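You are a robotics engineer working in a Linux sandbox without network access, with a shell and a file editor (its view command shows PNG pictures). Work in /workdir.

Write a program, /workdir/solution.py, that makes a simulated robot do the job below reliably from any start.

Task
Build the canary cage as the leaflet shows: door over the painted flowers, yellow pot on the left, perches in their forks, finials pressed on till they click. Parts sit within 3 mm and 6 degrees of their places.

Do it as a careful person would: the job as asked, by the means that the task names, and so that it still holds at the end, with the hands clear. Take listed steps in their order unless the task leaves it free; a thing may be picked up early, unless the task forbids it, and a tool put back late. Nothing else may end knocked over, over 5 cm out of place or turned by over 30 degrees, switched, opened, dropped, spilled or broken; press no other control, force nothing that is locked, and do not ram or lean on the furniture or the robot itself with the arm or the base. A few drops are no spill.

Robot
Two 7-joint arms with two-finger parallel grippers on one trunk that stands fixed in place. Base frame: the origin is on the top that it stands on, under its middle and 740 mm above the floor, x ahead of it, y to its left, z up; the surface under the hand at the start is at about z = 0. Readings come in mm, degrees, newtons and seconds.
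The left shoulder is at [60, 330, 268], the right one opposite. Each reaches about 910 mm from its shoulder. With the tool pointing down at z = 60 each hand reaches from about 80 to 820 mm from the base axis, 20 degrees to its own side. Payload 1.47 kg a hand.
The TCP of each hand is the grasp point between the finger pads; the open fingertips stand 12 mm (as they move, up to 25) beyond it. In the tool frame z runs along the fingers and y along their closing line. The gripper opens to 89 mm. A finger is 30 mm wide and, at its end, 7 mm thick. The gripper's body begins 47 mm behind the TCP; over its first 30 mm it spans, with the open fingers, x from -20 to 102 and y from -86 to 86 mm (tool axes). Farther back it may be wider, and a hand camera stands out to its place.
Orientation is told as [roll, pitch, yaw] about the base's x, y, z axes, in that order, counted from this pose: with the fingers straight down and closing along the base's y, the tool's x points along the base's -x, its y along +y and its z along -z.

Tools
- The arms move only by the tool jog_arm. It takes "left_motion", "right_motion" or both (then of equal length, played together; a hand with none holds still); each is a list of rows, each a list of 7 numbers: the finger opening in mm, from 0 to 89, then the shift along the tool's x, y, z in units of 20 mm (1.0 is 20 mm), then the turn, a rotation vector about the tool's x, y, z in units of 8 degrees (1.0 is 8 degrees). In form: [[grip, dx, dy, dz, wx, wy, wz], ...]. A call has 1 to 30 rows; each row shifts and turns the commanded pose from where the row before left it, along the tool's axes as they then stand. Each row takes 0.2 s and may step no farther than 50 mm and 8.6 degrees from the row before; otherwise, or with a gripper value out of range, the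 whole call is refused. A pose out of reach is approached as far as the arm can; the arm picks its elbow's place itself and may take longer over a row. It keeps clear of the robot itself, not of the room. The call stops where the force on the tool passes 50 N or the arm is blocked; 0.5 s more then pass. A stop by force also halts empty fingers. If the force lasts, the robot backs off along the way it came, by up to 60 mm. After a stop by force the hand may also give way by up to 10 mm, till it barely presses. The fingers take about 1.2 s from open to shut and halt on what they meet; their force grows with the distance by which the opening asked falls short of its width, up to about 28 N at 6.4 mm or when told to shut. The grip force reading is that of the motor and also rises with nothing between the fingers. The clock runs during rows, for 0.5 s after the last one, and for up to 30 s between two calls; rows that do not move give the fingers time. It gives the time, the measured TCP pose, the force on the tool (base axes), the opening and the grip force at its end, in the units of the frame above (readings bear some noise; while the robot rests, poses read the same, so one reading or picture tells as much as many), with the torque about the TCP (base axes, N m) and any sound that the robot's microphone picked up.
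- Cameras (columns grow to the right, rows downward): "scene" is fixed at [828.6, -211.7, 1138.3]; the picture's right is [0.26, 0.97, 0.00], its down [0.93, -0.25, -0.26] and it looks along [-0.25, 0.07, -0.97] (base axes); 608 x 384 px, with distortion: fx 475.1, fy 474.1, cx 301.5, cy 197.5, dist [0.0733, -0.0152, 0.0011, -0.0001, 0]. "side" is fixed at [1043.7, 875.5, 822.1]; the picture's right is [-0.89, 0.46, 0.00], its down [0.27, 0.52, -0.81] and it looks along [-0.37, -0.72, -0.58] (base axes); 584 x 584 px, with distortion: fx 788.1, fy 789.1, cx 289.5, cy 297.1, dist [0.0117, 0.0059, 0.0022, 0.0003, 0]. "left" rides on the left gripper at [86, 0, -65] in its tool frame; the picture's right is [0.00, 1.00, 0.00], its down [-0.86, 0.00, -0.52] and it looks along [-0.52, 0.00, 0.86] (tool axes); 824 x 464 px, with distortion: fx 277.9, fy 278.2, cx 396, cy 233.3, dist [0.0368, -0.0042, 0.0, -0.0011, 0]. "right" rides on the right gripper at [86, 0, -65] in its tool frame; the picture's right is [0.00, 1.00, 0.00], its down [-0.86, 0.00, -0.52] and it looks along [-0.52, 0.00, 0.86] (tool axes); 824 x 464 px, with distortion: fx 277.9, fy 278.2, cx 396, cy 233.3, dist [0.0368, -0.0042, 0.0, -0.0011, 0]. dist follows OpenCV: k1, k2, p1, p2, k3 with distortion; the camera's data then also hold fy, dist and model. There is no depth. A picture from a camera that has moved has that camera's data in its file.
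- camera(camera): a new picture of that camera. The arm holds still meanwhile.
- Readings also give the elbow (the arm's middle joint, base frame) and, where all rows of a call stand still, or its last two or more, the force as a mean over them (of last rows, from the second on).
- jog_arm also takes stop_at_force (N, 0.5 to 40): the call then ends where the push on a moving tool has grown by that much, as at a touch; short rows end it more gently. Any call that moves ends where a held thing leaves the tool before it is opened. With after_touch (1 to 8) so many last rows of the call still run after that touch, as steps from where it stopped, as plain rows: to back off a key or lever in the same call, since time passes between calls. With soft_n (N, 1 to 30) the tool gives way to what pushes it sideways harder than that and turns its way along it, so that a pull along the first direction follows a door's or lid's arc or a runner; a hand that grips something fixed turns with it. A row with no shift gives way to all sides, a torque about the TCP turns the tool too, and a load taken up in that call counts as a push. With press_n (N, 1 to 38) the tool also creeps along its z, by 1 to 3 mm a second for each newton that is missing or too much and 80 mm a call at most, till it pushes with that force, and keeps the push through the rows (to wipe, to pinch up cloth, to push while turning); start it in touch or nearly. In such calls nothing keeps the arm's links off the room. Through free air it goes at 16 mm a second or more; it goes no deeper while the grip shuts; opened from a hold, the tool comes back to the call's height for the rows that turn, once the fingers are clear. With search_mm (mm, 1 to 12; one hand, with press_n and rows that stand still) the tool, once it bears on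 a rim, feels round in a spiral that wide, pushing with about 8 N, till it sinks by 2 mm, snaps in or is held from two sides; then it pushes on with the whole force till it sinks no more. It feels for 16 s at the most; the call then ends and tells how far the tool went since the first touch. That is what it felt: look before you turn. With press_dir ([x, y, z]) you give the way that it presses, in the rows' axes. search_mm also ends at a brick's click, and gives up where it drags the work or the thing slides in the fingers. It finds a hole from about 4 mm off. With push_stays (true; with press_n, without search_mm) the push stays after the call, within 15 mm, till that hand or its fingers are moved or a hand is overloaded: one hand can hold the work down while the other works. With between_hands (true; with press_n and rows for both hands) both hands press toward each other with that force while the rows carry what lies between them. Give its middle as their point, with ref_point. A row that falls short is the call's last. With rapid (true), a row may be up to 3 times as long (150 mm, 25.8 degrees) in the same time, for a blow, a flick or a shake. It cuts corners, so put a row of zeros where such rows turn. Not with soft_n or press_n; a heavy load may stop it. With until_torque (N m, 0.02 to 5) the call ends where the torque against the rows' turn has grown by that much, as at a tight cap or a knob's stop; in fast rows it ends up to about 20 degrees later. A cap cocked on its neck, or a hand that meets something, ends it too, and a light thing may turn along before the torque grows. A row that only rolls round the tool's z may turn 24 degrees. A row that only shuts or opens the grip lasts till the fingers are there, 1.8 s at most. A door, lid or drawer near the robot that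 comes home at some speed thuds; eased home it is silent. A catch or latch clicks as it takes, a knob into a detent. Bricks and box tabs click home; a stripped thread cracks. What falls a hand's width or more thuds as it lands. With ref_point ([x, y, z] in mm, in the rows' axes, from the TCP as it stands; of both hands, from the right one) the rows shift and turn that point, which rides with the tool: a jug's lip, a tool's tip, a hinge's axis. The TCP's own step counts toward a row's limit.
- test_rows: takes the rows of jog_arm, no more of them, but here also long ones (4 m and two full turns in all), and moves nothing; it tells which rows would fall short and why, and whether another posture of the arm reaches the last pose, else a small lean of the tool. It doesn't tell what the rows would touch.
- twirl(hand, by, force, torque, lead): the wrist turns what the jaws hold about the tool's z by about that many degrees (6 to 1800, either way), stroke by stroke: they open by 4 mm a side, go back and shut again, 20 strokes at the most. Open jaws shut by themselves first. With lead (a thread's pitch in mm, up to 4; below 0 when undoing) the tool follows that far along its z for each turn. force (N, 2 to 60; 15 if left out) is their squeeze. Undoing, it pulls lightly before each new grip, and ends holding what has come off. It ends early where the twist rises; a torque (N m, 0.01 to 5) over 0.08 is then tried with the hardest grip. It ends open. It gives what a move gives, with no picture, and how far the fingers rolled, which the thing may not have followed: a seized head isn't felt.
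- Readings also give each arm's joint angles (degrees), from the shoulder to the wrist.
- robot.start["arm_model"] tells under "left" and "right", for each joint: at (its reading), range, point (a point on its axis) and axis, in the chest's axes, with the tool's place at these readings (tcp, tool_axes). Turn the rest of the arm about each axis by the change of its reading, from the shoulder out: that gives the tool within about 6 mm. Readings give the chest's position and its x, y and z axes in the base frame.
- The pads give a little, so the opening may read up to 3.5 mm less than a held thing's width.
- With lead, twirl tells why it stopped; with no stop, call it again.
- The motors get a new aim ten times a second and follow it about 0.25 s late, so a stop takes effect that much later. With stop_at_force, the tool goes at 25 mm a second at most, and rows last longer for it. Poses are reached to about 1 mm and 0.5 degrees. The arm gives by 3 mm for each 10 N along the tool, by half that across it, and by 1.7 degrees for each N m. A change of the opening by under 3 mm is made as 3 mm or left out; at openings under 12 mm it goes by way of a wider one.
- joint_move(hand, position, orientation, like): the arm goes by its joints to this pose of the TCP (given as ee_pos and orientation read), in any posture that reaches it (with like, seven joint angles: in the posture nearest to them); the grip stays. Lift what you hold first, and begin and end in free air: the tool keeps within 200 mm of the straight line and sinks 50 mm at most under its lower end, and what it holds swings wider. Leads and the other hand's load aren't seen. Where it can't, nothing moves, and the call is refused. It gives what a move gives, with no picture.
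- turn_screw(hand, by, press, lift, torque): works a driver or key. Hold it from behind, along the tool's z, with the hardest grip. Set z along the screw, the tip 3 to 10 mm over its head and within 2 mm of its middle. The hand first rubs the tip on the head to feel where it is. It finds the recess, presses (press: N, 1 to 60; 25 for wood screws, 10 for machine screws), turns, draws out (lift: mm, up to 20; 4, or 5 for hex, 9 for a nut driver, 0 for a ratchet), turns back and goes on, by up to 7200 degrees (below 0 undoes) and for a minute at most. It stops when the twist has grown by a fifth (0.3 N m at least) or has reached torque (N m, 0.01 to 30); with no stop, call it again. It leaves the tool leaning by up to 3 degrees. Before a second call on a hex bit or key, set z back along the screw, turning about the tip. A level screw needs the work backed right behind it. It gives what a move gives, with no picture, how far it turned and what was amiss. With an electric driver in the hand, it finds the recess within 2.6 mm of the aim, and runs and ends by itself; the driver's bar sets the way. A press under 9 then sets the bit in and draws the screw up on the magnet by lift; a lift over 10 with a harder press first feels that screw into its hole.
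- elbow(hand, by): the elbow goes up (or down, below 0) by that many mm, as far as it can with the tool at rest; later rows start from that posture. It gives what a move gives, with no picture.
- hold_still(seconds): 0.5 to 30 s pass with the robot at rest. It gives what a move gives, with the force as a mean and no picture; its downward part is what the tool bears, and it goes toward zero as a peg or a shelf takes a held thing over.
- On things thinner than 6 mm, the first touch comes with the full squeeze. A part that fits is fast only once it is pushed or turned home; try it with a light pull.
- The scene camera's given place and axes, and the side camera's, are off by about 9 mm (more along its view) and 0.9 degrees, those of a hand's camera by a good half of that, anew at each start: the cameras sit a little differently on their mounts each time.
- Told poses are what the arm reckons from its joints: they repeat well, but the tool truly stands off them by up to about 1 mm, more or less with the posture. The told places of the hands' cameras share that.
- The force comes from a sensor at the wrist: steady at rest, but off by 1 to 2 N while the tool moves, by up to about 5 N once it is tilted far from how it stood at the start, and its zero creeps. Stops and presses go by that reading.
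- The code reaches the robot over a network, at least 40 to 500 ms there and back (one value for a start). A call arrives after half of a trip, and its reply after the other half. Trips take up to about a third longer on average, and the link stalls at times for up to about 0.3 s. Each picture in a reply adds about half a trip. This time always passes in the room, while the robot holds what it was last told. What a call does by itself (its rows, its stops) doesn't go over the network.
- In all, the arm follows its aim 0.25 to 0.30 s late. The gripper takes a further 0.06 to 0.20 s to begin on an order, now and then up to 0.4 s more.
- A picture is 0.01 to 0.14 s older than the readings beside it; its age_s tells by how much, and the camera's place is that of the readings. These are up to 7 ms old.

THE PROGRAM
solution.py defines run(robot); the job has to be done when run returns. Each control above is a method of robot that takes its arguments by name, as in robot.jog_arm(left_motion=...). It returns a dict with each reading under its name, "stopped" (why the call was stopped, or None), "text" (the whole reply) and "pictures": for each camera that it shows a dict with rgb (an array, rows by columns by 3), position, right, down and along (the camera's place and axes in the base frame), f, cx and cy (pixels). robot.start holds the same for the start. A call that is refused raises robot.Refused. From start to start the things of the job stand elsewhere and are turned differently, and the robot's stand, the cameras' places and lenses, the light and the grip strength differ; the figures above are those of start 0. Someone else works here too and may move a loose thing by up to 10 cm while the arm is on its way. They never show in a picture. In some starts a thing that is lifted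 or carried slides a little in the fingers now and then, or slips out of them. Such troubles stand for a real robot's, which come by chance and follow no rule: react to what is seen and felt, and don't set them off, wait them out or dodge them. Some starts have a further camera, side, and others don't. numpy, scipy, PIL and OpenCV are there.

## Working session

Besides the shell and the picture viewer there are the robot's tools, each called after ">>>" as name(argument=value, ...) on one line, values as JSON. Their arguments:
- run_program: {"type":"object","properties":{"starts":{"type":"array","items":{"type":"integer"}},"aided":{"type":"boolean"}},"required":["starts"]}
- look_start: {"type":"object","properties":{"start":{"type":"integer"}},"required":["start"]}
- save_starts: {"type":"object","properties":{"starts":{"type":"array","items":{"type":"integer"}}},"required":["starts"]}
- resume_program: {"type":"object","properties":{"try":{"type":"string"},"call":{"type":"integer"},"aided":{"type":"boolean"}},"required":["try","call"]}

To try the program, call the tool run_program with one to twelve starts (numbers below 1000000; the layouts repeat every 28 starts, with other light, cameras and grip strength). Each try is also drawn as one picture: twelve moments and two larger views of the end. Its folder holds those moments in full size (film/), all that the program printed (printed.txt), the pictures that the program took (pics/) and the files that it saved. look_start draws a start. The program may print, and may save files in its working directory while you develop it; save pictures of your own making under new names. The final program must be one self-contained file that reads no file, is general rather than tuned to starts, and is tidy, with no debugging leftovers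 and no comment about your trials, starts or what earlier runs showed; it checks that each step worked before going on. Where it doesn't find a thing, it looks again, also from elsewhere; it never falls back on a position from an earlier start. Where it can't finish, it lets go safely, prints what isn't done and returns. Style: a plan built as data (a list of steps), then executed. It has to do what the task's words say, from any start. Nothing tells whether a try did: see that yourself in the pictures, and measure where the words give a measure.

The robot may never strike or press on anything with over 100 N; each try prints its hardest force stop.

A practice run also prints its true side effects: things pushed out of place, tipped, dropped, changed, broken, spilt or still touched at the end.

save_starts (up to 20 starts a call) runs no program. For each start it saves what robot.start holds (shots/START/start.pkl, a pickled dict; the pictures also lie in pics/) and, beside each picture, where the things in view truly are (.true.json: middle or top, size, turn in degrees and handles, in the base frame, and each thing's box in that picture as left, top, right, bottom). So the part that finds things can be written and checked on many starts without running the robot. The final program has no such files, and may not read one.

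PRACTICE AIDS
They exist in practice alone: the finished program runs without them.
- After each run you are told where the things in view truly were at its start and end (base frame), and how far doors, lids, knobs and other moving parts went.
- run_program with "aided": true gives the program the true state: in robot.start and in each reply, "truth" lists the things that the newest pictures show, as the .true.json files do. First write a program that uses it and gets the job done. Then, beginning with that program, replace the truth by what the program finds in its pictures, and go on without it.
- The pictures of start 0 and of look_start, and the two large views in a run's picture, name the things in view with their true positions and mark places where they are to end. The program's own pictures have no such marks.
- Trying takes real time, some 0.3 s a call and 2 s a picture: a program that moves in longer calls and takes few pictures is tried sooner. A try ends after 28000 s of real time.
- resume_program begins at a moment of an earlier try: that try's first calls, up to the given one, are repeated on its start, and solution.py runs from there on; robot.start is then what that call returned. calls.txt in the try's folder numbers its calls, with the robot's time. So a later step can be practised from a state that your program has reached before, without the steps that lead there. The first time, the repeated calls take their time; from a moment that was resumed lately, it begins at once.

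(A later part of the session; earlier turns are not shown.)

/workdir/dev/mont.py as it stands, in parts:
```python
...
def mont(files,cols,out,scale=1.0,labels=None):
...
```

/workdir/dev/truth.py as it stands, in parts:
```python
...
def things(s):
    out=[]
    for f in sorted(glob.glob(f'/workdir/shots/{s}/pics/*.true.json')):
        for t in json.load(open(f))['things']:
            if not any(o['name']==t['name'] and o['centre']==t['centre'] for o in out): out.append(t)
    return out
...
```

```bash
cd /workdir && cat src/b_vision.py
```

```text
# -------------------------------------------------------------------------------------- vision

# Ranges of ln(red / green), ln(blue / green) and ln(brightness / that of the table).
COLOURS = {
    'green': ((-1.2, -0.25), (-0.45, -0.02), (-2.0, 1.0)),
    'red': ((0.4, 1.3), (-0.6, 0.05), (-2.0, 1.0)),
    'mat': ((-0.6, -0.13), (0.07, 0.32), (-1.5, 1.0)),
    'blue': ((-1.4, -0.1), (0.31, 1.3), (-2.0, 1.2)),
    'yellow': ((-0.05, 0.4), (-2.2, -0.62), (-2.0, 1.5)),
    'wood': ((0.11, 0.42), (-0.85, -0.29), (-1.5, 1.5)),
    'bark': ((0.2, 0.7), (-0.5, -0.05), (-1.6, 0.1)),
    'sand': ((-0.09, 0.14), (-0.3, -0.07), (0.2, 1.2)),
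    'grey': ((-0.12, 0.12), (-0.2, 0.1), (-1.0, 1.2)),
    'white': ((-0.12, 0.12), (-0.14, 0.1), (0.25, 1.5)),
    'black': ((-0.3, 0.3), (-0.3, 0.3), (-4.0, -0.4)),
    'paper': ((-0.14, 0.1), (-0.09, 0.12), (0.0, 1.5)),
}
SOFTNESS = 0.06, 0.05, 0.15
# How far a camera may differ from what is told: place, turn, focal length (%), centre (pixels).
CAMERA_SPREAD = np.array([5, 5, 7, 0.6, 0.6, 0.6, 0.4, 0.8, 0.8])
POSTURE_SPREAD = np.array([0.6, 0.6, 0.6, 0.15, 0.15, 0.15])      # the tool off its told pose
PROFILE_STEP, EDGE_NOISE = 0.5, 0.7     # pixels
TABLE = (50, -780), (950, 780)          # corners of the area in which things are looked for
random = np.random.default_rng(1)


class View:
    """A picture with its camera.  `cover` holds solids that ride in front of the lens."""

    def __init__(self, picture, correction, cover=()):
        self.picture, self.cover = picture, list(cover)
        axes = np.array([picture[name] for name in ('right', 'down', 'along')]).T
        self.told = shift(*picture['position'])
        self.told[:3, :3] = Rotation.from_matrix(axes).as_matrix()
        self.correct(correction)
        self.light = cv2.GaussianBlur((picture['rgb'] / np.float32(255)) ** 2, (0, 0), 0.7)
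        self.corner = np.array(self.light.shape[1::-1]) - 1
        self.maps = {}

    def correct(self, correction):
        self.correction, self.pose = correction, self.told @ nudge(correction)
        self.eye = self.pose[:3, 3]
        self.focal = np.array([self.picture['f'], self.picture['fy']]) * (1 + correction[6] / 100)
        self.centre = np.array([self.picture['cx'], self.picture['cy']]) - 0.4 + correction[7:]

    def project(self, points):
        local = (points - self.eye) @ self.pose[:3, :3]
        ahead = local[..., Z] > 0.3 * norm(local)
        x, y = np.moveaxis(local[..., :2] / np.maximum(local[..., 2:], 1e-3), -1, 0)
        x, y = np.where(ahead, x, 3.0), np.where(ahead, y, 0.0)
        k1, k2, p1, p2, k3 = self.picture['dist']
        r = np.minimum(x * x + y * y, 4.0)
        bulge = 1 + r * (k1 + r * (k2 + r * k3))
        return self.centre + self.focal * np.stack([
            x * bulge + 2 * p1 * x * y + p2 * (r + 2 * x * x),
            y * bulge + 2 * p2 * x * y + p1 * (r + 2 * y * y)], -1)

    def inside(self, pixels, border=4):
        return np.all((pixels > border) & (pixels < self.corner - border), -1)

    def sees(self, points, solids):
        seen = self.inside(self.project(points))
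        seen[seen] = ~hidden_by(self.cover + list(solids), points[seen], self.eye)
        return seen

    def pick(self, image, pixels):
        """The values of the pixels nearest to these places."""
        column, row = np.moveaxis(np.clip(np.rint(pixels), 0, self.corner).astype(int), -1, 0)
        return image[row, column]

    @cached_property
    def tones(self):
        red, green, blue = np.moveaxis(np.log(np.sqrt(self.light) + 0.016), -1, 0)
        dull = (np.abs(red - green - 0.07) < 0.09) & (np.abs(blue - green + 0.18) < 0.11)
        table = np.percentile(green[dull & (green > -1.7)], 45) if dull.mean() > 0.03 else -0.9
        return red - green, blue - green, green - table

    def colour(self, *names):
        """How well each pixel shows one of the colours, from 0 to 1."""
        for name in set(names) - set(self.maps):
            self.maps[name] = np.min([
                np.clip(np.minimum(tone - low, high - tone) / soft + 0.5, 0, 1)
                for tone, (low, high), soft in zip(self.tones, COLOURS[name], SOFTNESS)], 0)
        return np.max([self.maps[name] for name in names], 0)


def anneal(score, starts, spread, count=600):
    """A random search from several starts, in ever smaller steps; gives the best row."""
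    for scale in (1, 0.6, 0.35, 0.2, 0.1, 0.05):
        parents = starts[random.integers(len(starts), size=count)]
        trials = np.vstack([starts, parents + scale * spread * random.normal(size=parents.shape)])
        starts = trials[np.argsort(-score(trials, scale))[:max(3, int(24 * scale))]]
    return starts[0]


def likeness(views, model, poses):
    """How well the colours in the pictures agree with the model at each pose; 1 at best."""
    total = 0.0
    for view in views:
        for colour, weight, points in model.marks:
            pixels = view.project(apply(poses, points))
            inside = view.inside(pixels, 0)
            share = np.sum(view.pick(view.colour(colour), pixels) * inside, -1)
            total = total + weight * share / np.maximum(inside.sum(-1), 0.7 * len(points))
    return total / len(views)


def detect(views, model, solids, near=None, radius=None, count=1):
    """Rough poses in which the pictures may show the model lying, each with its likeness."""
    colour, _, points = model.marks[0]
    step = np.clip(model.size / 12, 3, 16)
    low, high = TABLE if near is None else (near[:2] - radius, near[:2] + radius)
    places = grid(*[np.arange(a, b, step) for a, b in zip(low, high)], [0])
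    found = []
    for rest, ground in itertools.product(model.rests, model.grounds):
        pivot = apply(rest, points).mean(0)
        spots = places + (0, 0, ground + pivot[Z])
        for view in views:
            scale = view.focal[0] / norm(spots.mean(0) - view.eye) if len(spots) else 0
            blur = np.ones((1 + 2 * int(model.size * scale / 8),) * 2, np.uint8)
            spots = spots[view.pick(cv2.dilate(view.colour(colour), blur), view.project(spots)) > 0.6]
            spots = spots[view.sees(spots, solids)]
        turning = abs(rest[Z, Z]) < 0.5 or not model.round
        yaws = np.arange(0, 360, 30 if model.size < 60 else 8) if turning else [0]
        lying = shift(*-pivot) @ rest

        def score(rows, _=None):
            return likeness(views, model, flat(*rows.T) @ lying)

        rows = np.c_[np.repeat(spots, len(yaws), 0), np.tile(yaws, len(spots))]
        scores = np.concatenate([score(part) for part in np.array_split(rows, 1 + len(rows) // 5000)])
        for _ in range(count):
            if len(rows):
                best = anneal(score, rows[[scores.argmax()]], np.array([step, step, 0, 6 * turning]), 120)
                found.append((score(best[None])[0], flat(*best) @ lying))
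                apart = norm(rows[:, :2] - best[:2]) > model.size / 2
                rows, scores = rows[apart], scores[apart]
    return sorted(found, key=lambda item: -item[0])


def outline(profile, eye):
    """Points that may lie on the outline of a turned surface, with their directions."""
    rows = [circle(r, z, count=int(4 + 2 * r)) for r, z in profile]
    for (r0, z0), (r1, z1) in zip(profile, profile[1:]):
        side = (r0 + (r1 - r0) * (eye[Z] - z0) / (z1 - z0)) / norm(eye[:2])
        for sign in (-1, 1) if abs(side) < 1 else ():
            a = np.arctan2(eye[Y], eye[X]) + sign * np.arccos(side)
            rows.append(line((r0 * np.cos(a), r0 * np.sin(a), z0),
                             (r1 * np.cos(a), r1 * np.sin(a), z1), max(1.5, (z1 - z0) / 20)))
    return rows


class Edges:
    """Where a picture should show the edges of a model at a pose, and the edges it has there."""

    def __init__(self, view, model, pose, solids):
        eye, own = apply(inv(pose), view.eye[None])[0], model.opaque or model.solids
        rows = np.vstack(model.edges + outline(model.profile, eye))
        sharp = np.arange(len(rows)) < sum(map(len, model.edges))
        points, rays = rows[:, :3], unit(rows[:, :3] - eye)
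        aside = np.cross(rays, rows[:, 3:])
        keep = (norm(aside) > 0.2) & ~hidden_by(own, points, eye)
        keep[keep] = view.sees(apply(pose, points[keep]), solids)
        points, rays, aside = points[keep], rays[keep], unit(aside[keep])
        filled = [hidden_by(own, eye + 9 * (points + 1.2 * sign * aside - eye), eye, 0) for sign in (1, -1)]
        inward = filled[0] * 1 - filled[1]
        keep = sharp[keep] | (inward != 0)
        self.view, self.colours, self.points = view, model.colours, points[keep]
        self.outer = inward[keep] != 0      # on the outline; `across` then points into the model
        self.pixels = view.project(apply(pose, self.points))
        along = unit(view.project(apply(pose, self.points + np.cross(aside, rays)[keep])) - self.pixels)
        self.along, self.across = along, along[:, ::-1] * (-1, 1) * np.where(inward[keep] < 0, -1, 1)[:, None]

    def offsets(self, pose):
        """How far across itself each edge is moved in the picture by another pose."""
        return np.sum((self.view.project(apply(pose, self.points)) - self.pixels) * self.across, -1)

    def scan(self, reach):
        """Looks across each edge for steps in the light that have the model's colour on a side."""
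        self.steps = PROFILE_STEP * np.arange(-int(reach / PROFILE_STEP), int(reach / PROFILE_STEP) + 1)
        self.strength = self.place = np.zeros((0, len(self.steps)))
        if not len(self.points):
            return self
        wide = np.r_[self.steps[0] + PROFILE_STEP * np.arange(-4, 0), self.steps,
                     self.steps[-1] + PROFILE_STEP * np.arange(1, 5)]
        places = self.pixels[:, None] + self.across[:, None] * wide[:, None]
        light = sum(cv2.remap(self.view.light, (places + k * self.along[:, None]).astype(np.float32),
                              None, cv2.INTER_LINEAR, borderMode=cv2.BORDER_REPLICATE)
                    for k in (-1, 0, 1))
        slope = norm(light[:, 2:] - light[:, :-2])
        before, at, after = slope[:, 2:-4], slope[:, 3:-3], slope[:, 4:-2]
        contrast = norm(light[:, 8:] - light[:, :-8]) / (norm(light[:, 8:] + light[:, :-8]) + 0.1)
        colour = self.view.pick(self.view.colour(*self.colours), places)
        within, beside = colour[:, 8:], colour[:, :-8]
        if 'white' in self.colours:     # in shade it is known only by being brighter than the ground
            brighter = light[:, 8:, 0] > light[:, :-8, 0]
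            within, beside = np.maximum(within, 0.6) * brighter, beside * 0.7
        fitting = np.where(self.outer[:, None], within * (1 - 0.6 * beside), np.maximum(within, beside))
        peak = (at > before) & (at >= after)
        self.strength = peak * np.clip(contrast / 0.1 - 0.3, 0, 1) * (0.2 + 0.8 * fitting)
        self.place = self.steps + PROFILE_STEP / 2 * (before - after) / np.minimum(
            before - 2 * at + after, -1e-9)
        return self

    def nearness(self, blur):
        """For each place across each edge, how near and how clear a step is, from 0 to 1."""
        gaps = (self.steps[:, None] - self.steps) / blur
        return np.minimum(self.strength @ np.exp(-gaps ** 2 / 2), 1)

    def match(self, blur):
        """The offset of the step that each edge is taken to be, and a weight for it."""
        weights = self.strength * np.exp(-np.minimum(self.place / blur, 20) ** 2 / 2)
        rows, best = np.arange(len(weights)), weights.argmax(1)
        return np.clip(self.place[rows, best], -20, 20), weights[rows, best]


@dataclass
class Fit:
    pose: np.ndarray
    support: float      # share of the expected edges that the pictures show
    count: int          # of the expected edge points


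def fit(views, model, pose, solids, spread, frame=None, search=True):
    """Moves a model to where its edges agree with the pictures.

    `spread` tells how far the pose may be off, in shifts and turns about the axes of `frame`.
    """
    if frame is None:
        frame = shift(*apply(pose, model.middle[None])[0])
    spread, six = np.array(spread, float), np.zeros(6)

    def posed(values):
        return frame @ nudge(values * spread) @ inv(frame) @ pose

    def sighted():
        edges = [Edges(view, model, posed(six), solids) for view in views]
        moves = [posed(six + 0.01 * step) for step in np.eye(6)]
        return edges, np.array([np.concatenate([e.offsets(m) for e in edges]) for m in moves]).T * 100

    for width in (1.0, 0.3) if search else ():
        edges, slopes = sighted()
        if len(slopes) < 6:
            return Fit(pose, 0.0, 0)
        sway = width * np.percentile(norm(slopes), 70)
        reach = np.clip(4 * sway, 4, 70)
        edges, rows, tables = [e.scan(reach) for e in edges], np.arange(len(slopes)), {}

        def score(trials, scale):
            blur = max(0.7, 0.3 * scale * sway)
            if blur not in tables:
                tables[blur] = np.vstack([e.nearness(blur) for e in edges])
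            index = np.rint((trials @ slopes.T - edges[0].steps[0]) / PROFILE_STEP).astype(int)
            values = tables[blur][rows, np.clip(index, 0, len(edges[0].steps) - 1)]
            return values.mean(1) - 0.006 * np.sum((six + trials) ** 2, 1)

        six = six + anneal(score, np.zeros((1, 6)), width * np.ones(6), 2500)
    for blur in (1.5, 1.0, 0.7, 0.6):
        edges, slopes = sighted()
        offsets, weights = np.hstack([e.scan(4).match(blur) for e in edges])
        normal = slopes.T * weights / EDGE_NOISE ** 2
        six = six + np.linalg.solve(normal @ slopes + np.eye(6), normal @ offsets - six)
    return Fit(posed(six), weights.mean() if len(weights) else 0.0, len(weights))


def recognise(views, model, solids, near, radius):
    """The fits of a loose thing near a place, each with a score; the best comes first."""
    results = []
    for _, rough in detect(views, model, solids, near, radius)[:6]:
        middle = shift(*apply(rough, model.middle[None])[0])
        for pose in (rough, middle @ turn(Z, 180) @ inv(middle) @ rough)[:1 + (abs(rough[Z, Z]) < 0.5)]:
            spin = min(1500 / model.size, 25)
            found = fit(views, model, pose, solids, (4, 4, 0.5, 0.5, 0.5, spin))
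            results.append((found.support + likeness(views, model, found.pose) / 2, found))
    return sorted(results, key=lambda item: -item[0])


def calibrate(views, parts, tool=None):
    """Finds the correction of a camera from its pictures of some parts; gives it with the misfit.

    For a hand's camera, `tool` is the pose of the open hand in the first picture.  The parts are
    then moved to where this arm sees them, and each picture may be a little off its told pose.
    """
    on_hand = tool is not None
    sights = list(itertools.product(range(len(views)), range(len(parts))))
    sets = []
    for i, k in sights:
        model, pose = parts[k].model, parts[k].pose
        for _, rough in detect([views[i]], model, [], parts[k].middle, 45)[:1]:
            pose = nearest_twin(model, rough, pose)
        pose = fit([views[i]], model, pose, [], (5, 5, 5, 1, 1, 2)).pose
        sets.append(Edges(views[i], model, pose, []).scan(4))
    spread = np.r_[CAMERA_SPREAD * (1 if on_hand else 2), np.tile((30, 30, 5), len(parts)) * on_hand,
                   np.tile(POSTURE_SPREAD, len(views)) * on_hand]

    def arrange(values):
        camera, moves, errors = np.split(values * spread, [9, 9 + 3 * len(parts)])
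        for view in views:
            view.correct(camera)
        placed = [part.pose @ flat(x, y, 0, yaw) for part, (x, y, yaw) in zip(parts, moves.reshape(-1, 3))]
        return placed, [placed[k] @ nudge(errors[6 * i:6 * i + 6]) for i, k in sights] + [tool]

    def residuals(values):
        gaps = [(edges.offsets(pose) - offsets)[weights > 0.3]
                for edges, pose, (offsets, weights) in zip(sets, arrange(values)[1], matches)]
        return np.r_[np.concatenate(gaps), np.repeat(values, 4) / 4]

    values = np.zeros(len(spread))
    for last in (False, True):
        matches = [edges.match(1.2) for edges in sets]
        values = least_squares(residuals, values, loss='soft_l1').x
        result = least_squares(residuals, values, loss='cauchy', f_scale=0.5)
        values = result.x
        if on_hand and not last:
            arrange(values)
            views[0].cover = []
            seen = fit(views[:1], FINGERS, tool, [], (2, 2, 2, 0, 0, 0), tool).pose
            sets.append(Edges(views[0], FINGERS, seen, []).scan(4))
    for part, pose in zip(parts, arrange(values)[0]):
        part.pose = pose
    return views[0].correction, np.median(np.abs(result.fun))


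def nearest_twin(model, pose, like):
    """Of the poses in which the model looks as it does at `pose`, the one most like `like`."""
    twins = pose @ model.symmetry
    return twins[np.sum(twins[:, :3, :3] * like[:3, :3], (1, 2)).argmax()]
```

```bash
cd /workdir && cat src/c_arm.py src/d_plan.py dev/e_survey.py build.sh
```

```text
# ---------------------------------------------------------------------------------------- arms

UPPER_ARM, FOREARM, HAND = (52.5, 0, 293), (-77.5, 0, 342.5), (-76, 0, 246.8)
JOINT_LOW = np.array([-150, -70, -1, 43, -150, 14, -166])
JOINT_HIGH = np.array([150, 100, 1, 162, 150, 150, 166])
# Spheres that cover the upper arm and the forearm, each in the frame of its link.
UPPER_SPHERES = np.array([(10, 0, 90, 68), (25, 0, 140, 70), (42, 0, 190, 62), (52, 0, 293, 72)])
FOREARM_SPHERES = np.array([(-40, 0, 70, 66), (-77, 0, 150, 55), (-77, 0, 250, 55), (-77, 0, 342, 68)])


class Kinematics:
    """One arm with its third joint at zero, which keeps the elbow up."""

    def __init__(self, shoulder):
        self.shoulder = np.array(shoulder, float)

    def links(self, q):
        """Poses of upper arm, forearm and tool."""
        upper = shift(*self.shoulder) @ turn(Z, q[..., 0]) @ turn(Y, q[..., 1]) @ turn(Z, q[..., 2])
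        fore = upper @ shift(*UPPER_ARM) @ turn(Y, q[..., 3])
        wrist = fore @ shift(*FOREARM) @ turn(Z, q[..., 4]) @ turn(Y, q[..., 5])
        return upper, fore, wrist @ shift(*HAND) @ turn(Z, q[..., 6] + 180)

    def tool(self, q):
        return self.links(q)[2]

    def joints(self, tools, slack=0.0):
        """Joint angles for tool poses, and whether each is well within reach."""
        one, two = norm(UPPER_ARM), norm(FOREARM)
        lean_one, lean_two = (np.arctan2(link[X], link[Z]) for link in (UPPER_ARM, FOREARM))
        axis = tools[..., :3, Z]
        flange = tools[..., :3, 3] - HAND[Z] * axis - self.shoulder
        forearm = unit(flange * (1, 1, 0))
        for _ in range(14):
            wrist = flange + HAND[X] * unit(forearm - axis * np.sum(forearm * axis, -1)[..., None])
            bend = np.arccos(np.clip((norm(wrist) ** 2 - one ** 2 - two ** 2) / (2 * one * two), -1, 1))
            swing = np.arctan2(wrist[..., Y], wrist[..., X])
            pitch = (np.arctan2(norm(wrist[..., :2]), wrist[..., Z]) - lean_one
                     - np.arctan2(two * np.sin(bend), one + two * np.cos(bend)))
            elbow = bend + lean_one - lean_two
            out = np.sin(pitch + elbow)
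            forearm = 0.2 * forearm + 0.8 * np.stack(
                [out * np.cos(swing), out * np.sin(swing), np.cos(pitch + elbow)], -1)
        fore = turn(Z, np.degrees(swing)) @ turn(Y, np.degrees(pitch + elbow))
        m = np.swapaxes(fore, -1, -2) @ tools @ turn(Z, 180)
        q = np.degrees(np.stack([
            swing, pitch, 0 * swing, elbow, np.arctan2(m[..., 1, 2], m[..., 0, 2]),
            np.arccos(np.clip(m[..., 2, 2], -1, 1)), np.arctan2(m[..., 2, 1], -m[..., 2, 0])], -1))
        reached = norm(self.tool(q)[..., :3, 3] - tools[..., :3, 3]) < 0.5
        return q, reached & np.all((q >= JOINT_LOW - slack) & (q <= JOINT_HIGH + slack), -1)

    def clearance(self, q, hand_spheres, solids):
        """Smallest gap between the solids and the arm with its hand, for each row of q."""
        sets = UPPER_SPHERES, FOREARM_SPHERES, hand_spheres
        points = np.concatenate([apply(link, s[:, :3]) for link, s in zip(self.links(q), sets)], -2)
        radii = np.broadcast_to(np.concatenate([s[:, 3] for s in sets]), points.shape[:-1])
        gaps = points[..., Z] - radii
        for solid in solids:
            reach = np.abs(solid.pose[:3, :3]) @ solid.half + 30
            near = np.all(np.abs(points - solid.pose[:3, 3]) < reach + radii[..., None], -1)
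            gaps[near] = np.minimum(gaps[near], distance_to([solid], points[near]) - radii[near])
        return gaps.min(-1)

    @staticmethod
    def strain(q):
        """A cost for postures that are stretched, twisted or near a singular wrist."""
        return ((np.maximum(66 - q[..., 3], 0) / 18) ** 2 + (np.maximum(35 - q[..., 5], 0) / 15) ** 2
                + (np.maximum(np.abs(q[..., 6]) - 130, 0) / 45) ** 2 + (q[..., 6] / 400) ** 2)

    def climb(self, q, height):
        """Joint angles that lift the tool to a height, drawing it in where reach runs out."""
        tool, path = self.tool(q), [q]
        inward = unit((self.shoulder - tool[:3, 3]) * (1, 1, 0))
        while tool[Z, 3] < height - 1:
            draws = np.arange(0, 80, 6.0)[:, None] * inward + (0, 0, min(30, height - tool[Z, 3]))
            options = shift(*draws.T) @ tool
            angles, reached = self.joints(options)
            reached &= np.abs(angles - path[-1]).max(1) < 45
            if not reached.any():
                break
            tool = options[reached.argmax()]
            path.append(angles[reached.argmax()])
        return path

    def fill(self, waypoints):
        """The way through some joint angles, in steps that fit into one row of motion."""
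        path = [waypoints[0]]
        for a, b in zip(waypoints, waypoints[1:]):
            tools = self.tool(np.linspace(a, b, 13))
            travel = norm(np.diff(tools[:, :3, 3], axis=0)).max() * 12
            spin = max(norm(as_six(step)[3:]) for step in inv(tools[:-1]) @ tools[1:]) * 12
            count = int(np.ceil(max(travel / 32, spin / 7, np.abs(b - a).max() / 10)))
            path += list(np.linspace(a, b, count + 1)[1:])

    def route(self, start, goal, spheres, solids, margin=14.0):
        """A clear way from one posture to another: up, across and down.  None if there is none."""
        def clear(waypoints, gap):
            path = self.fill(waypoints)
            dense = np.vstack([path, (path[1:] + path[:-1]) / 2])
            return self.clearance(dense, spheres, solids).min() >= gap

        tight = np.minimum(self.clearance(np.array([start, goal]), spheres, solids) - 2, margin)
        lowest = min(self.tool(start)[Z, 3], self.tool(goal)[Z, 3])
        for height in np.arange(lowest, 520, 40):
            up, down = self.climb(start, height), self.climb(goal, height)[::-1]
            if not (clear(up, min(tight[0], 4)) and clear(down, min(tight[1], 4))):
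                continue
            drawn_in = (up[-1] + down[0]) / 2
            drawn_in[[1, 3, 4, 5]] = -10, 85, 0, 105
            for across in ([up[-1], down[0]], [up[-1], drawn_in, down[0]]):
                if clear(across, margin):
                    return self.fill(up + across[1:-1] + down)
        return None


def between(start, goal, step, spin):
    """Poses along the straight way from start to goal, both included."""
    change = as_six(inv(start) @ goal)
    count = max(1, int(np.ceil(max(norm(change[:3]) / step, norm(change[3:]) / spin))))
    return np.array([start @ nudge(change * i / count) for i in range(count + 1)])


class Link:
    """Makes the calls to the robot and keeps its newest readings."""

    def __init__(self, robot):
        self.robot, self.reading = robot, robot.start

    def call(self, control, **arguments):
        try:
            self.reading = getattr(self.robot, control)(**arguments)
        except self.robot.Refused as refusal:
            raise Trouble(f'the robot refused {control}: {refusal}') from None
        return self.reading

    def picture(self, camera):
        return self.robot.camera(camera=camera)['pictures'][camera]


class Arm(Kinematics):
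    """One arm of the robot, with its gripper and its camera."""

    def __init__(self, link, side):
        start = link.robot.start
        super().__init__(np.add(start['arm_model'][side]['point'][0], start['chest position']))
        self.link, self.side = link, side
        self.opening = 89.0                 # as last asked for
        self.correction = np.zeros(9)       # of its camera
        self.load = None
        sign = np.sign(self.shoulder[Y])
        self.mirror = np.array([-sign, 1, -sign, 1, -sign, 1, -sign])
        self.parking = from_above(320, 460 * sign, 430, 30 * sign)

    def read(self, name):
        return np.array(self.link.reading[f'{self.side}_{name}'], float)

    @property
    def pose(self):
        pose = shift(*self.read('ee_pos'))
        pose[:3, :3] = Rotation.from_euler('xyz', self.read('orientation'), degrees=True).as_matrix()
        return pose @ DOWN

    @property
    def posture(self):
        return self.joints(self.pose)[0]

    @property
    def width(self):
        return float(self.read('grip_width'))

    @property
    def spheres(self):
        if self.load is None:
            return gripper_spheres(self.width)
        return loaded_spheres(self.load.model, self.load.local, self.width)

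    def look(self):
        return View(self.link.picture(self.side), self.correction,
                    [solid.moved(self.pose) for solid in finger_solids(self.width)])

    def jog(self, steps, **options):
        """Plays steps (shift and turn, in the tool's axes); tells why it was stopped, if it was."""
        rows = [[float(self.opening), *map(float, step / (20, 20, 20, 8, 8, 8))] for step in steps]
        stopped = self.link.call('jog_arm', **{f'{self.side}_motion': rows}, **options)['stopped']
        if stopped and 'left the tool' in stopped:
            raise Slipped(f'it slipped out of the {self.side} hand')
        return stopped

    def follow(self, poses, guard=None):
        """Moves through poses.  With a guard (N), a touch ends the move and True is returned."""
        options = {'stop_at_force': guard} if guard else {}
        for first in range(0, len(poses), 30):
            way = np.array([self.pose, *poses[first:first + 30]])
            stopped = self.jog([as_six(step) for step in inv(way[:-1]) @ way[1:]], **options)
            if stopped and not guard:
                raise Trouble(f'the {self.side} arm was stopped: {stopped}')
            if stopped:
                return True
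        return False

    def glide(self, goal, step=25.0, guard=None):
        """Goes straight to a pose."""
        poses = between(self.pose, goal, step, 5.0)[1:]
        if not self.joints(poses, slack=7)[1].all():
            raise Trouble(f'the {self.side} arm does not reach that far')
        return self.follow(poses, guard)

    def settle(self, goal, within=0.35):
        """Works off what is left of the way to a pose."""
        for _ in range(4):
            error = as_six(inv(goal) @ self.pose)
            if norm(error[:3]) < within and norm(error[3:]) < within / 2:
                break
            self.glide(goal)

    def grip(self, opening):
        self.opening = float(np.clip(opening, 0, 89))
        self.jog([np.zeros(6)] * 3)

    def right_elbow(self):
        """Brings the joints back to the posture that the planning counts on.  Needs free air."""
        pose, posture = self.pose, self.posture
        angles = Rotation.from_matrix((pose @ DOWN)[:3, :3]).as_euler('xyz', degrees=True)
        self.link.call('joint_move', hand=self.side, position=pose[:3, 3].tolist(),
                       orientation=angles.tolist(), like=(posture * self.mirror).tolist())

    def travel(self, goal, solids, opening=None):
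        """Goes to a pose by a clear way."""
        posture, reached = self.joints(goal)
        spheres = self.spheres
        if opening is not None:
            spheres = np.vstack([spheres, gripper_spheres(opening)])
        path = self.route(self.posture, posture, spheres, solids) if reached else None
        if path is None:
            raise Trouble(f'the {self.side} arm has no clear way')
        if opening is not None:
            self.opening = opening
        self.follow(self.tool(path[1:]))
        self.settle(goal, 1.5)


# ------------------------------------------------------------------------------------ planning

BACK_OFF = 55.0         # how far the open hand stands off a grasp before and after it
LEG_COST = 3.0
REST_SPOTS = ((-132, -118), (135, 20), (135, -110), (130, 110))     # bare places of the kit board


@dataclass
class Seat:
    """A place for a part, and how the part goes in: straight down."""
    holder: Part
    local: np.ndarray
    depth: float                # it is home when it has sunk this far below the rim
    hover: float                # where it is measured, above home
    short: float = 0.0          # the fingers may have to let go this far above home
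    final: bool = True

    @property
    def pose(self):
        return self.holder.pose @ self.local


@dataclass
class Leg:
    """One carry: an arm takes the part, seen as lying at `source`, and puts it on a seat."""
    arm: object
    grasp: Grasp
    source: np.ndarray
    seat: Seat
    goal: np.ndarray


def stances(arm, model, pose, grasps, rise, solids):
    """How well an arm can hold a part at a pose, having come or going up by `rise`.

    Gives a cost for each grasp and each of the part's symmetries; it is infinite where the
    arm does not reach or the hand does not fit.
    """
    tools = pose @ model.symmetry @ np.array([g.tool for g in grasps])[:, None]
    cost = (angle_between(tools[..., :3, Z], np.array([0, 0, -1.0])) / 40) ** 2
    cost[cost > 2.4] = np.inf
    postures = []
    for poses in (shift(z=rise) @ tools, tools, tools @ shift(z=-BACK_OFF)):
        alive = np.isfinite(cost)
        q = np.zeros(cost.shape + (7,))
        q[alive], reached = arm.joints(poses[alive])
        cost[alive] += np.where(reached, arm.strain(q[alive]) / 2, np.inf)
        postures.append(q)
    lifted, at, backed = postures
    cost[np.maximum(np.abs(lifted - at), np.abs(backed - at)).max(-1) > 60] = np.inf
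    openings = np.array([g.opening for g in grasps])[:, None]
    for opening in np.unique(openings):
        for q, tightness in ((at, 1.0), ((at + backed) / 2, 0.3), (backed, 0), (lifted, 0)):
            alive = np.isfinite(cost) & (openings == opening)
            gap = arm.clearance(q[alive], gripper_spheres(opening), solids)
            cost[alive] += np.where(gap > 0, tightness * np.exp(-np.maximum(gap, 0) / 2), np.inf)
    return cost


def loaded_spheres(model, in_hand, width):
    """The spheres of a hand that holds a part."""
    load = np.c_[apply(in_hand, model.spheres[:, :3]), model.spheres[:, 3]]
    return np.vstack([gripper_spheres(width), load])


def rest_seats(model, board, spot):
    """Ways to set a part down on the way, so that it can be taken anew."""
    yaws = range(0, 360, 45)
    if model is POST:
        rests = [turn(Z, yaw) for yaw in yaws]
    elif model.round:
        lying = [rest for rest in model.rests if rest[Z, Z] < 0.5 and rest[Z, Z] > -0.5]
        rests = [rest for rest in model.rests if rest[Z, Z] > 0.5]
        rests += [turn(Z, yaw) @ rest for rest in lying for yaw in yaws]
    else:
        rests = []
    return [Seat(board, shift(*spot, MAT_TOP) @ rest, 0, 30, 3.5 * (model is FINIAL), final=False)
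            for rest in rests]


def plan_leg(arms, part, seat, board, solids):
    """The first carry of the cheapest chain of up to three that brings a part to its seat."""
    model, grasps = part.model, part.model.grasps
    own = np.array([g.cost for g in grasps])

    def table(pose, rise):
        return np.array([stances(arm, model, pose, grasps, rise, solids) for arm in arms])

    def putting(stop):
        costs = table(shift(z=stop.short) @ stop.pose, stop.hover - stop.short)
        if stop.final:
            costs[:, [not g.steady for g in grasps]] = np.inf
        return costs

    def carry(take, put):
        return take.min(2) + put.min(2) + own + LEG_COST

    def feasible(choices):
        """The cheapest of (cost of the rest, seat, table) that has a clear way through the air."""
        totals = np.array([carry(here, put) + rest for rest, _, put in choices])
        for index in np.argsort(totals, axis=None)[:12]:
            c, a, g = np.unravel_index(index, totals.shape)
            if np.isfinite(totals[c, a, g]):
                _, stop, put = choices[c]
                leg = Leg(arms[a], grasps[g], part.pose @ model.symmetry[here[a, g].argmin()],
                          stop, stop.pose @ model.symmetry[put[a, g].argmin()])
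                ends = np.array([shift(z=model.lift) @ leg.source, shift(z=stop.hover) @ leg.goal])
                start, end = leg.arm.joints(ends @ leg.grasp.tool)[0]
                spheres = loaded_spheres(model, inv(leg.grasp.tool), leg.grasp.width)
                if leg.arm.route(start, end, spheres, solids) is not None:
                    return leg, totals[c, a, g]
        return None, np.inf

    here, home = table(part.pose, model.lift), putting(seat)
    best, best_cost = feasible([(0.0, seat, home)])
    for spot in REST_SPOTS if np.isfinite(here).any() and np.isfinite(home).any() else ():
        if best_cost < 2 * LEG_COST + 2:
            break
        stops = [stop for stop in rest_seats(model, board, spot) if is_free(model, stop.pose, solids)]
        if not stops:
            continue
        puts = [putting(stop) for stop in stops]
        takes = [table(stop.pose, model.lift) for stop in stops]
        last = [carry(take, home).min() for take in takes]
        rest = [min(direct, min(carry(take, put).min() + more for put, more in zip(puts, last)))
                for take, direct in zip(takes, last)]
        leg, cost = feasible(list(zip(rest, stops, puts)))
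        if cost < best_cost:
            best, best_cost = leg, cost
        if leg is not None:
            break
    return best


def is_free(model, pose, solids):
    """Whether a part could stand at a pose with room round it."""
    points = apply(pose, model.spheres[:, :3])
    points[:, Z] = np.maximum(points[:, Z], MAT_TOP + 9)
    beside = [s for s in solids if s.pose[Z, 3] + s.half[Z] > MAT_TOP + 2]
    return np.all(distance_to(beside, points) > model.spheres[:, 3] + 6)


def viewpoints(arm, points, distances, solids, screens, gap):
    """Tool poses from which the hand's camera looks at the points, with a cost for each."""
    sight = np.array([-np.sin(np.radians(22)), 0, np.cos(np.radians(22))])
    target = points.mean(0)
    rows = grid(range(0, 360, 20), (-15, 0, 20, 35), (-20, 0, 20), distances)
    yaw, pitch, roll, distance = rows.T
    back = -EYE[:3, 3] - distance[:, None] * sight
    tools = from_above(*target, yaw, pitch) @ turn(X, roll) @ shift(*back.T)
    q, reached = arm.joints(tools)
    reached[reached] = arm.clearance(q[reached], arm.spheres, solids) > gap
    tools, q, rows = tools[reached], q[reached], rows[reached]
    hidden = [hidden_by(screens, points, (tool @ EYE)[:3, 3]).mean() for tool in tools]
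    cost = (arm.strain(q) + 8 * np.array(hidden) + 3 * (rows[:, 3] / distances[0] - 1)
            + (rows[:, 2] / 30) ** 2 + (rows[:, 1] / 45) ** 2 + norm(q - arm.posture) / 200)
    return tools, cost


def run(robot):
    import time
    np.set_printoptions(precision=2,suppress=True,linewidth=200)
    link=Link(robot);arms=[Arm(link,'left'),Arm(link,'right')]
    for arm in arms:
        pose=arm.pose;pose[Z,3]=430
        arm.follow(between(arm.pose,pose,30,5)[1:])
        link.call('joint_move',hand=arm.side,position=arm.parking[:3,3].tolist(),orientation=Rotation.from_matrix((arm.parking@DOWN)[:3,:3]).as_euler('xyz',degrees=True).tolist(),like=(arm.joints(arm.parking)[0]*arm.mirror).tolist())
        print(arm.side,arm.read('ee_pos'),arm.read('joint angles')*arm.mirror-arm.posture,link.reading['stopped'])
    v=View(link.picture('scene'),np.zeros(9));P={};S=[]
    for n,m in(('leaflet',leaflet_model()),('roof',roof_model()),('base',base_model()),('board',board_model())):
        sc,pose=detect([v],m,[])[0];P[n]=Part(n,m);P[n].put(pose);print(n,sc,pose[:3,3])
    for n,m,l in RACKED: P[n]=Part(n,m);P[n].put(P['board'].pose@l,P['board'])
    solids=[s for p in P.values() for s in p.solids()]
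    B=P['base']
    def visit(arm,tool):
        arm.travel(tool,solids);print('  ',arm.side,tool[:3,3],arm.read('joint angles')*arm.mirror-arm.posture,link.reading['time']);return arm.look()
    for arm in arms:
        t0=time.time()
        tools,cost=viewpoints(arm,apply(B.pose,grid((-105,105),(-70,70),[35])),(260,320,380),solids,[s for p in P.values() if p is not B for s in p.solids(True)],40)
        views=[];far=np.full(len(tools),90.);print(len(tools),time.time()-t0)
        for k in range(5):
            i=np.argmin(cost-far/12);views.append(visit(arm,tools[i]))
            far=np.minimum(far,np.degrees(Rotation.from_matrix((inv(tools[i])@tools)[:,:3,:3]).magnitude())/2+angle_between(tools[:,:3,Z],tools[i,:3,Z]))
        t0=time.time();e,poses,err=calibrate(views,[B],[],True);print(arm.side,e,poses[0][:3,3],err,time.time()-t0)
        arm.correction=e;B.pose=poses[0]
        if arm.side=='left':
            T=[apply(P['board'].pose,grid((x,),(y,),[20])) for x,y in((80,60),(80,-60))]
        else:
            T=[P['roof'].middle[None],P['roof'].middle[None]+(170,-30,-30)]
        for t in T:
            tools,cost=viewpoints(arm,t,(220,270,320),solids,[],30);visit(arm,tools[cost.argmin()])
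        arm.travel(arm.parking,solids)
#!/bin/bash
# usage: build.sh [extra files]
cd /workdir
cat src/a_models.py src/b_vision.py src/c_arm.py src/d_plan.py "$@" > solution.py
python -c "import ast;ast.parse(open('/workdir/solution.py').read())"
```

```bash
cd /workdir && ls start0/pics runs dev && cat dev/truth.py dev/world.py dev/vis.py dev/t18.py dev/mont.py && cat runs/009_start0/calls.txt | head -30
```

```text
dev:
cal9.pkl
e4.pkl
e4l.pkl
e_survey.py
lib0.py
lib1.py
meas.py
mont.py
t1.py
t10.py
t11.py
t12.py
t13.py
t14.py
t15.py
t16.py
t17.py
t18.py
t19.py
t2.py
t20.py
t21.py
t22.py
t23.py
t3.py
t4.py
t5.py
t6.py
t7.py
t8.py
t9.py
truth.py
vis.py
world.py

runs:
003_start4
004_start4
005_start4
006_start4
007_start4
008_start4
009_start0
009_start1
009_start12
009_start2
009_start21
009_start25
009_start26
009_start28
009_start3
009_start33
009_start7
009_start9

start0/pics:
000_left.json
000_left.png
000_right.json
000_right.png
000_scene.json
000_scene.png
000_side.json
000_side.png
import json,glob,pickle
def things(s):
    out=[]
    for f in sorted(glob.glob(f'/workdir/shots/{s}/pics/*.true.json')):
        for t in json.load(open(f))['things']:
            if not any(o['name']==t['name'] and o['centre']==t['centre'] for o in out): out.append(t)
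    return out
if __name__=='__main__':
    import sys
    for s in map(int,sys.argv[1:]):
        st=pickle.load(open(f'/workdir/shots/{s}/start.pkl','rb'))
        print('---',s,list(st['pictures']),st['left_ee_pos'],st['right_ee_pos'])
        for t in things(s):
            print('  ',t['name'],[int(v) for v in t['centre']],'yaw',t['yaw'],'tilt',t['tilt'], t['size'] if s==1 else '', {k:v for k,v in t.items() if k not in('name','centre','yaw','tilt','size','box','foot_top_z')} or '')
import sys;sys.path.insert(0,'/workdir/dev')
from truth import things
import time
np.set_printoptions(precision=1,suppress=True,linewidth=200)
def truth_world(s):
    T=things(s);g=lambda n:[t for t in T if t['name']==n]
    P={}
    def add(n,m,pose,holder=None):
        p=P[n]=Part(n,m);p.put(pose,holder);return p
    b=g('cage base')[0];add('base',base_model(),flat(*b['centre'][:2],0,b['yaw']))
    d=g('door panel')[0];board=add('board',board_model(),flat(*d['centre'][:2],0,d['yaw']-90)@shift(0,40))
    for n,m,l in RACKED:add(n,m,board.pose@l,board)
    for n,k,m in(('tray','floor tray',tray_model()),('roof','cage roof',roof_model())):
        t=g(k)[0];add(n,m,flat(*t['centre'][:2],t['foot_top_z'][0],t['yaw']))
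    for n,k,m,r in(('yellow pot','seed pot',pot_model('yellow'),18),('blue pot','water pot',pot_model('blue'),18),('finial 1','finial',FINIAL,9)):
        if not g(k): continue
        t=g(k)[0];h=m.middle[2]
        add(n,m,shift(*t['centre'])@turn(Z,t['yaw'])@turn(Y,-90 if t['tilt']>60 else 0)@shift(z=-h))
    add('leaflet',leaflet_model(),flat(353,-399,0,93) if s!=1 else flat(600,-480,0,-60))
    return P
import json,glob,sys,os
def load(f,e=None,cover=()):
    j=json.load(open(f.replace('.png','.json')));j['rgb']=cv2.imread(f)[...,::-1].copy()
    return View(j,np.zeros(9) if e is None else np.array(e,float),cover)
def overlay(v,items,sc=1,box=None,solids=[]):
    im=cv2.resize(v.picture['rgb'][...,::-1],None,fx=sc,fy=sc,interpolation=cv2.INTER_CUBIC)
    for model,pose in items:
        E=Edges(v,model,pose,solids).scan(4);o,w=E.match(.6)
        for u,ww in zip(E.pixels,w):
            cv2.circle(im,tuple(int(round(((a+.5)*sc-.5)*8)) for a in u),8,(255,0,255) if ww>.4 else (0,255,255),-1,cv2.LINE_AA,3)
    if box is not None:
        b=[max(0,int(x*sc)) for x in box];im=im[b[1]:b[3],b[0]:b[2]]
    return im
def desc(p):
    return '(%.1f %.1f %.1f) x-yaw %.1f z-axis %s'%(*p[:3,3],np.degrees(np.arctan2(p[1,0],p[0,0])),np.round(p[:3,2],3))
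exec(''.join(open(f'src/{f}.py').read() for f in('a_models','b_vision'))+open('dev/world.py').read()+open('dev/vis.py').read())
from mont import mont
np.set_printoptions(precision=2)
def views(s,h,e=None,run='009'):
    out=[]
    for f in sorted(glob.glob(f'runs/{run}_start{s}/pics/*_{h}.png'))[1:]:
        v=load(f,e);v.cover=[x.moved(v.told@inv(EYE)) for x in finger_solids(89)];out.append(v)
    return out
if __name__=='__main__':
  ims=[]
  for s in map(int,sys.argv[1:]):
    for h in('left','right'):
        P=truth_world(s%28);B=P['base'];vs=views(s,h)[:5]
        e,poses,err=calibrate(vs,[B],[],True);print(s,h,e,poses[0][:3,3]-B.pose[:3,3],'%.2f'%err)
        for v in vs:
            v.correct(e);r=fit([v],B.model,poses[0],[],(3,3,3,.5,.5,.5));E=Edges(v,B.model,r.pose,[]).scan(4);o,w=E.match(1)
            print('    ',as_six(inv(poses[0])@r.pose),'%.2f %d med %.2f'%(r.support,r.count,np.median(abs(o[w>.3]))))
        v=vs[0];im=overlay(v,[],4);T=v.told@inv(EYE)
        for u in v.project(apply(T,grid((-8,8),(-44.4,44.4),[12]))):cv2.circle(im,tuple(int((a+.5)*4) for a in u),3,(0,255,255),-1)
        ims.append(np.hstack([im[1050:1350,950:1250],im[1050:1350,1950:2250]]))
  mont(ims,2,'v/m0.png')
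import cv2,numpy as np,sys
def mont(files,cols,out,scale=1.0,labels=None):
    ims=[cv2.imread(f) if isinstance(f,str) else f for f in files]
    ims=[cv2.resize(i,None,fx=scale,fy=scale,interpolation=cv2.INTER_AREA if scale<1 else cv2.INTER_CUBIC) for i in ims]
    h=max(i.shape[0] for i in ims);w=max(i.shape[1] for i in ims)
    rows=(len(ims)+cols-1)//cols
    M=np.zeros((rows*h,cols*w,3),np.uint8)
    for k,i in enumerate(ims):
        y,x=k//cols*h,k%cols*w
        M[y:y+i.shape[0],x:x+i.shape[1]]=i
        if labels: cv2.putText(M,str(labels[k]),(x+5,y+20),0,0.7,(0,255,255),2)
    cv2.imwrite(out,M)
1 1.4 s jog_arm
2 5.1 s joint_move
3 6.9 s jog_arm
4 11.0 s joint_move
5 11.1 s camera
6 21.9 s jog_arm
7 21.9 s camera
8 27.4 s jog_arm
9 27.5 s camera
10 34.2 s jog_arm
11 36.4 s jog_arm
12 36.5 s camera
13 43.1 s jog_arm
14 44.1 s jog_arm
15 44.3 s camera
16 50.4 s jog_arm
17 50.5 s camera
18 58.1 s jog_arm
19 58.1 s camera
20 59.6 s jog_arm
21 59.7 s camera
22 65.0 s jog_arm
23 65.8 s jog_arm
24 70.3 s jog_arm
25 71.1 s jog_arm
26 71.2 s camera
27 76.7 s jog_arm
28 76.8 s camera
29 83.5 s jog_arm
30 85.9 s jog_arm
```

View /workdir/start0/pics/000_scene.png

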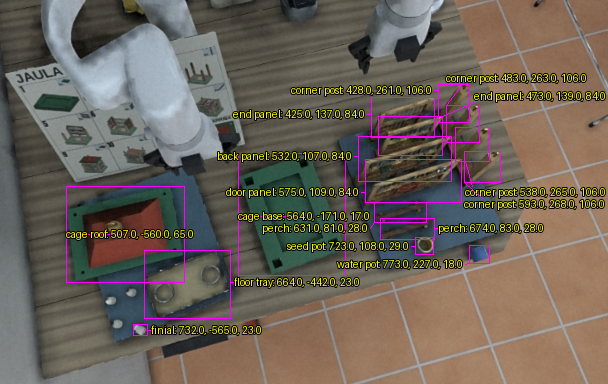

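View /workdir/start0/pics/000_side.png

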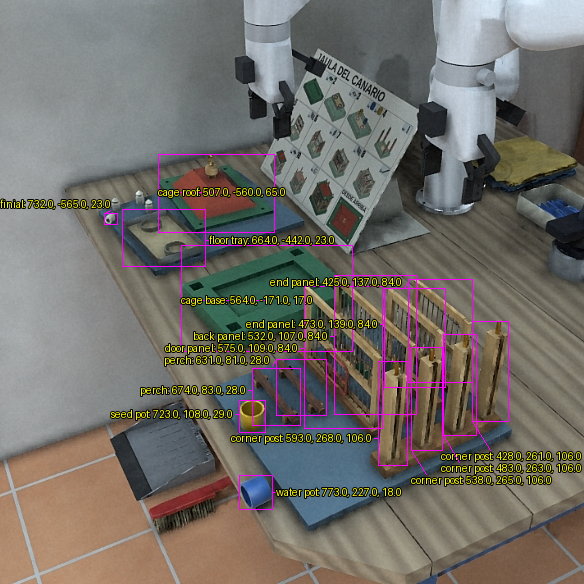

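```bash
cd /workdir && python -c "
import sys,glob;sys.path.insert(0,'dev')
from mont import mont
S=[0,1,2,3,7,9,12,21,25,26,28,33]
fs=[sorted(glob.glob(f'runs/009_start{s}/pics/*_scene.png'))[-1] for s in S]
mont(fs,3,'v/m0.png',1.0,S)
"; python - <<'E'
import sys;sys.path.insert(0,'/workdir/dev')
from truth import things
for s in range(28):
    T=things(s);g=lambda n:[t for t in T if t['name']==n]
    print(s,*[f"{n[:6]}({t['centre'][0]:.0f},{t['centre'][1]:.0f},{t['centre'][2]:.0f};{t['yaw']:.0f},{t['tilt']:.0f})" for n in('cage base','cage roof','floor tray','seed pot','water pot','finial') for t in g(n)[:1]])
E
```

```text
0 cage b(564,-171,17;5,0) cage r(507,-560,65;-91,0) floor (664,-442,23;96,0) seed p(723,108,29;-99,0) water (773,227,18;-89,93) finial(732,-565,23;-138,90)
1 cage b(475,-3,17;-131,0) cage r(671,-223,65;137,0) floor (726,-75,23;134,0) seed p(289,268,29;130,0) water (320,343,29;-136,0) finial(830,-150,23;117,86)
2 cage b(528,-171,17;-174,0) cage r(474,-470,65;92,0) floor (653,-418,23;92,0) seed p(631,194,29;95,0) water (666,279,29;-13,0) finial(683,-540,29;92,0)
3 cage b(559,-140,17;178,0) cage r(483,-561,65;-100,0) floor (676,-382,23;94,0) seed p(636,182,29;93,0) water (689,270,29;67,0) finial(700,-561,22;-43,90)
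4 cage b(590,-170,17;90,0) cage r(493,-468,65;86,0) floor (676,-432,23;86,0) seed p(630,180,29;90,0) water (667,254,29;-9,0) finial(748,-552,15;22,0)
5 cage b(568,-185,17;93,0) cage r(489,-602,65;88,0) floor (656,-430,23;92,0) seed p(630,180,29;90,0) water (744,319,18;-4,92) finial(687,-552,29;92,0)
6 cage b(571,-156,17;-10,0) cage r(503,-473,65;91,0) floor (682,-423,23;91,0) seed p(646,175,29;-30,0) water (701,234,29;177,0) finial(711,-545,29;91,0)
7 cage b(607,-160,17;-15,0) cage r(481,-533,65;-97,0) floor (690,-422,23;53,0) seed p(659,181,29;-77,0) water (735,272,29;13,0) finial(707,-560,29;86,0)
8 cage b(491,-177,17;95,0) cage r(498,-465,65;90,0) floor (678,-417,23;90,0) seed p(677,199,29;46,0) water (744,272,29;-2,0) finial(705,-540,29;90,0)
9 cage b(574,-154,17;180,0) cage r(497,-461,65;88,0) floor (679,-418,23;88,0) seed p(669,220,29;-38,0) water (772,262,18;80,93) finial(685,-554,23;169,90)
10 cage b(548,-163,17;88,0) cage r(482,-470,65;93,0) floor (693,-412,23;-96,0) seed p(630,180,29;90,0) water (736,207,29;85,0) finial(758,-530,8;38,90)
11 cage b(590,-170,17;90,0) cage r(479,-552,65;91,0) floor (672,-411,23;93,0) seed p(644,171,29;89,0) water (747,193,29;-166,0) finial(705,-532,29;93,0)
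12 cage b(585,-175,17;-18,0) cage r(481,-478,65;91,0) floor (660,-427,23;91,0) seed p(630,197,29;94,0) water (650,257,29;-55,0) finial(674,-543,23;142,90)
13 cage b(594,-160,17;8,0) cage r(509,-433,65;85,0) floor (705,-404,23;107,0) seed p(637,191,29;90,0) water (732,269,29;-104,0) finial(709,-524,29;85,0)
14 cage b(539,-168,17;16,0) cage r(495,-478,65;94,0) floor (690,-404,23;82,0) seed p(630,165,29;90,0) water (673,261,29;56,0) finial(730,-551,23;-3,90)
15 cage b(605,-159,17;11,0) cage r(498,-469,65;97,0) floor (671,-398,23;97,0) seed p(669,181,29;110,0) water (714,323,18;-177,92) finial(713,-517,29;97,0)
16 cage b(619,-186,17;-11,0) cage r(481,-491,65;89,0) floor (681,-422,23;92,0) seed p(638,159,29;95,0) water (736,186,29;96,0) finial(701,-574,23;-163,90)
17 cage b(518,-170,17;-85,0) cage r(491,-486,65;94,0) floor (667,-425,23;94,0) seed p(644,184,29;91,0) water (698,287,29;-156,0) finial(735,-539,23;107,90)
18 cage b(544,-132,17;6,0) cage r(478,-491,65;-84,0) floor (687,-349,23;91,0) seed p(667,185,29;-58,0) water (694,326,18;-180,92) finial(715,-471,29;91,0)
19 cage b(613,-172,17;-100,0) cage r(498,-465,65;90,0) floor (678,-417,23;90,0) seed p(711,97,29;-69,0) water (744,320,18;161,92) finial(688,-534,23;134,90)
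20 cage b(580,-165,17;91,0) cage r(515,-453,65;89,0) floor (695,-408,23;89,0) seed p(672,163,29;83,0) water (691,218,29;-121,0) finial(685,-523,23;43,90)
21 cage b(661,-167,17;-90,0) cage r(480,-440,65;-87,0) floor (664,-418,23;91,0) seed p(630,180,29;90,0) water (713,195,29;-1,0) finial(774,-516,8;-114,90)
22 cage b(582,-142,17;-174,0) cage r(482,-418,65;85,0) floor (697,-378,23;-85,0) seed p(639,186,29;93,0) water (778,271,17;-90,93) finial(682,-511,29;85,0)
23 cage b(615,-170,17;88,0) cage r(483,-467,65;97,0) floor (679,-424,23;92,0) seed p(630,180,29;90,0) water (719,233,29;24,0) finial(710,-546,29;92,0)
24 cage b(569,-174,17;-152,0) cage r(498,-465,65;90,0) floor (678,-417,23;90,0) seed p(630,180,29;90,0) water (696,199,29;-74,0) finial(705,-540,29;90,0)
25 cage b(580,-164,17;-158,0) cage r(512,-476,65;93,0) floor (689,-419,23;93,0) seed p(649,193,29;173,0) water (752,233,22;-45,34) finial(737,-536,23;-95,90)
26 cage b(628,-192,17;176,0) cage r(486,-540,65;-93,0) floor (680,-415,23;92,0) seed p(671,135,29;-66,0) water (737,202,29;161,0) finial(717,-548,23;-179,90)
27 cage b(581,-164,17;95,0) cage r(498,-465,65;90,0) floor (678,-417,23;90,0) seed p(630,180,29;90,0) water (658,322,18;173,92) finial(705,-540,29;90,0)
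```

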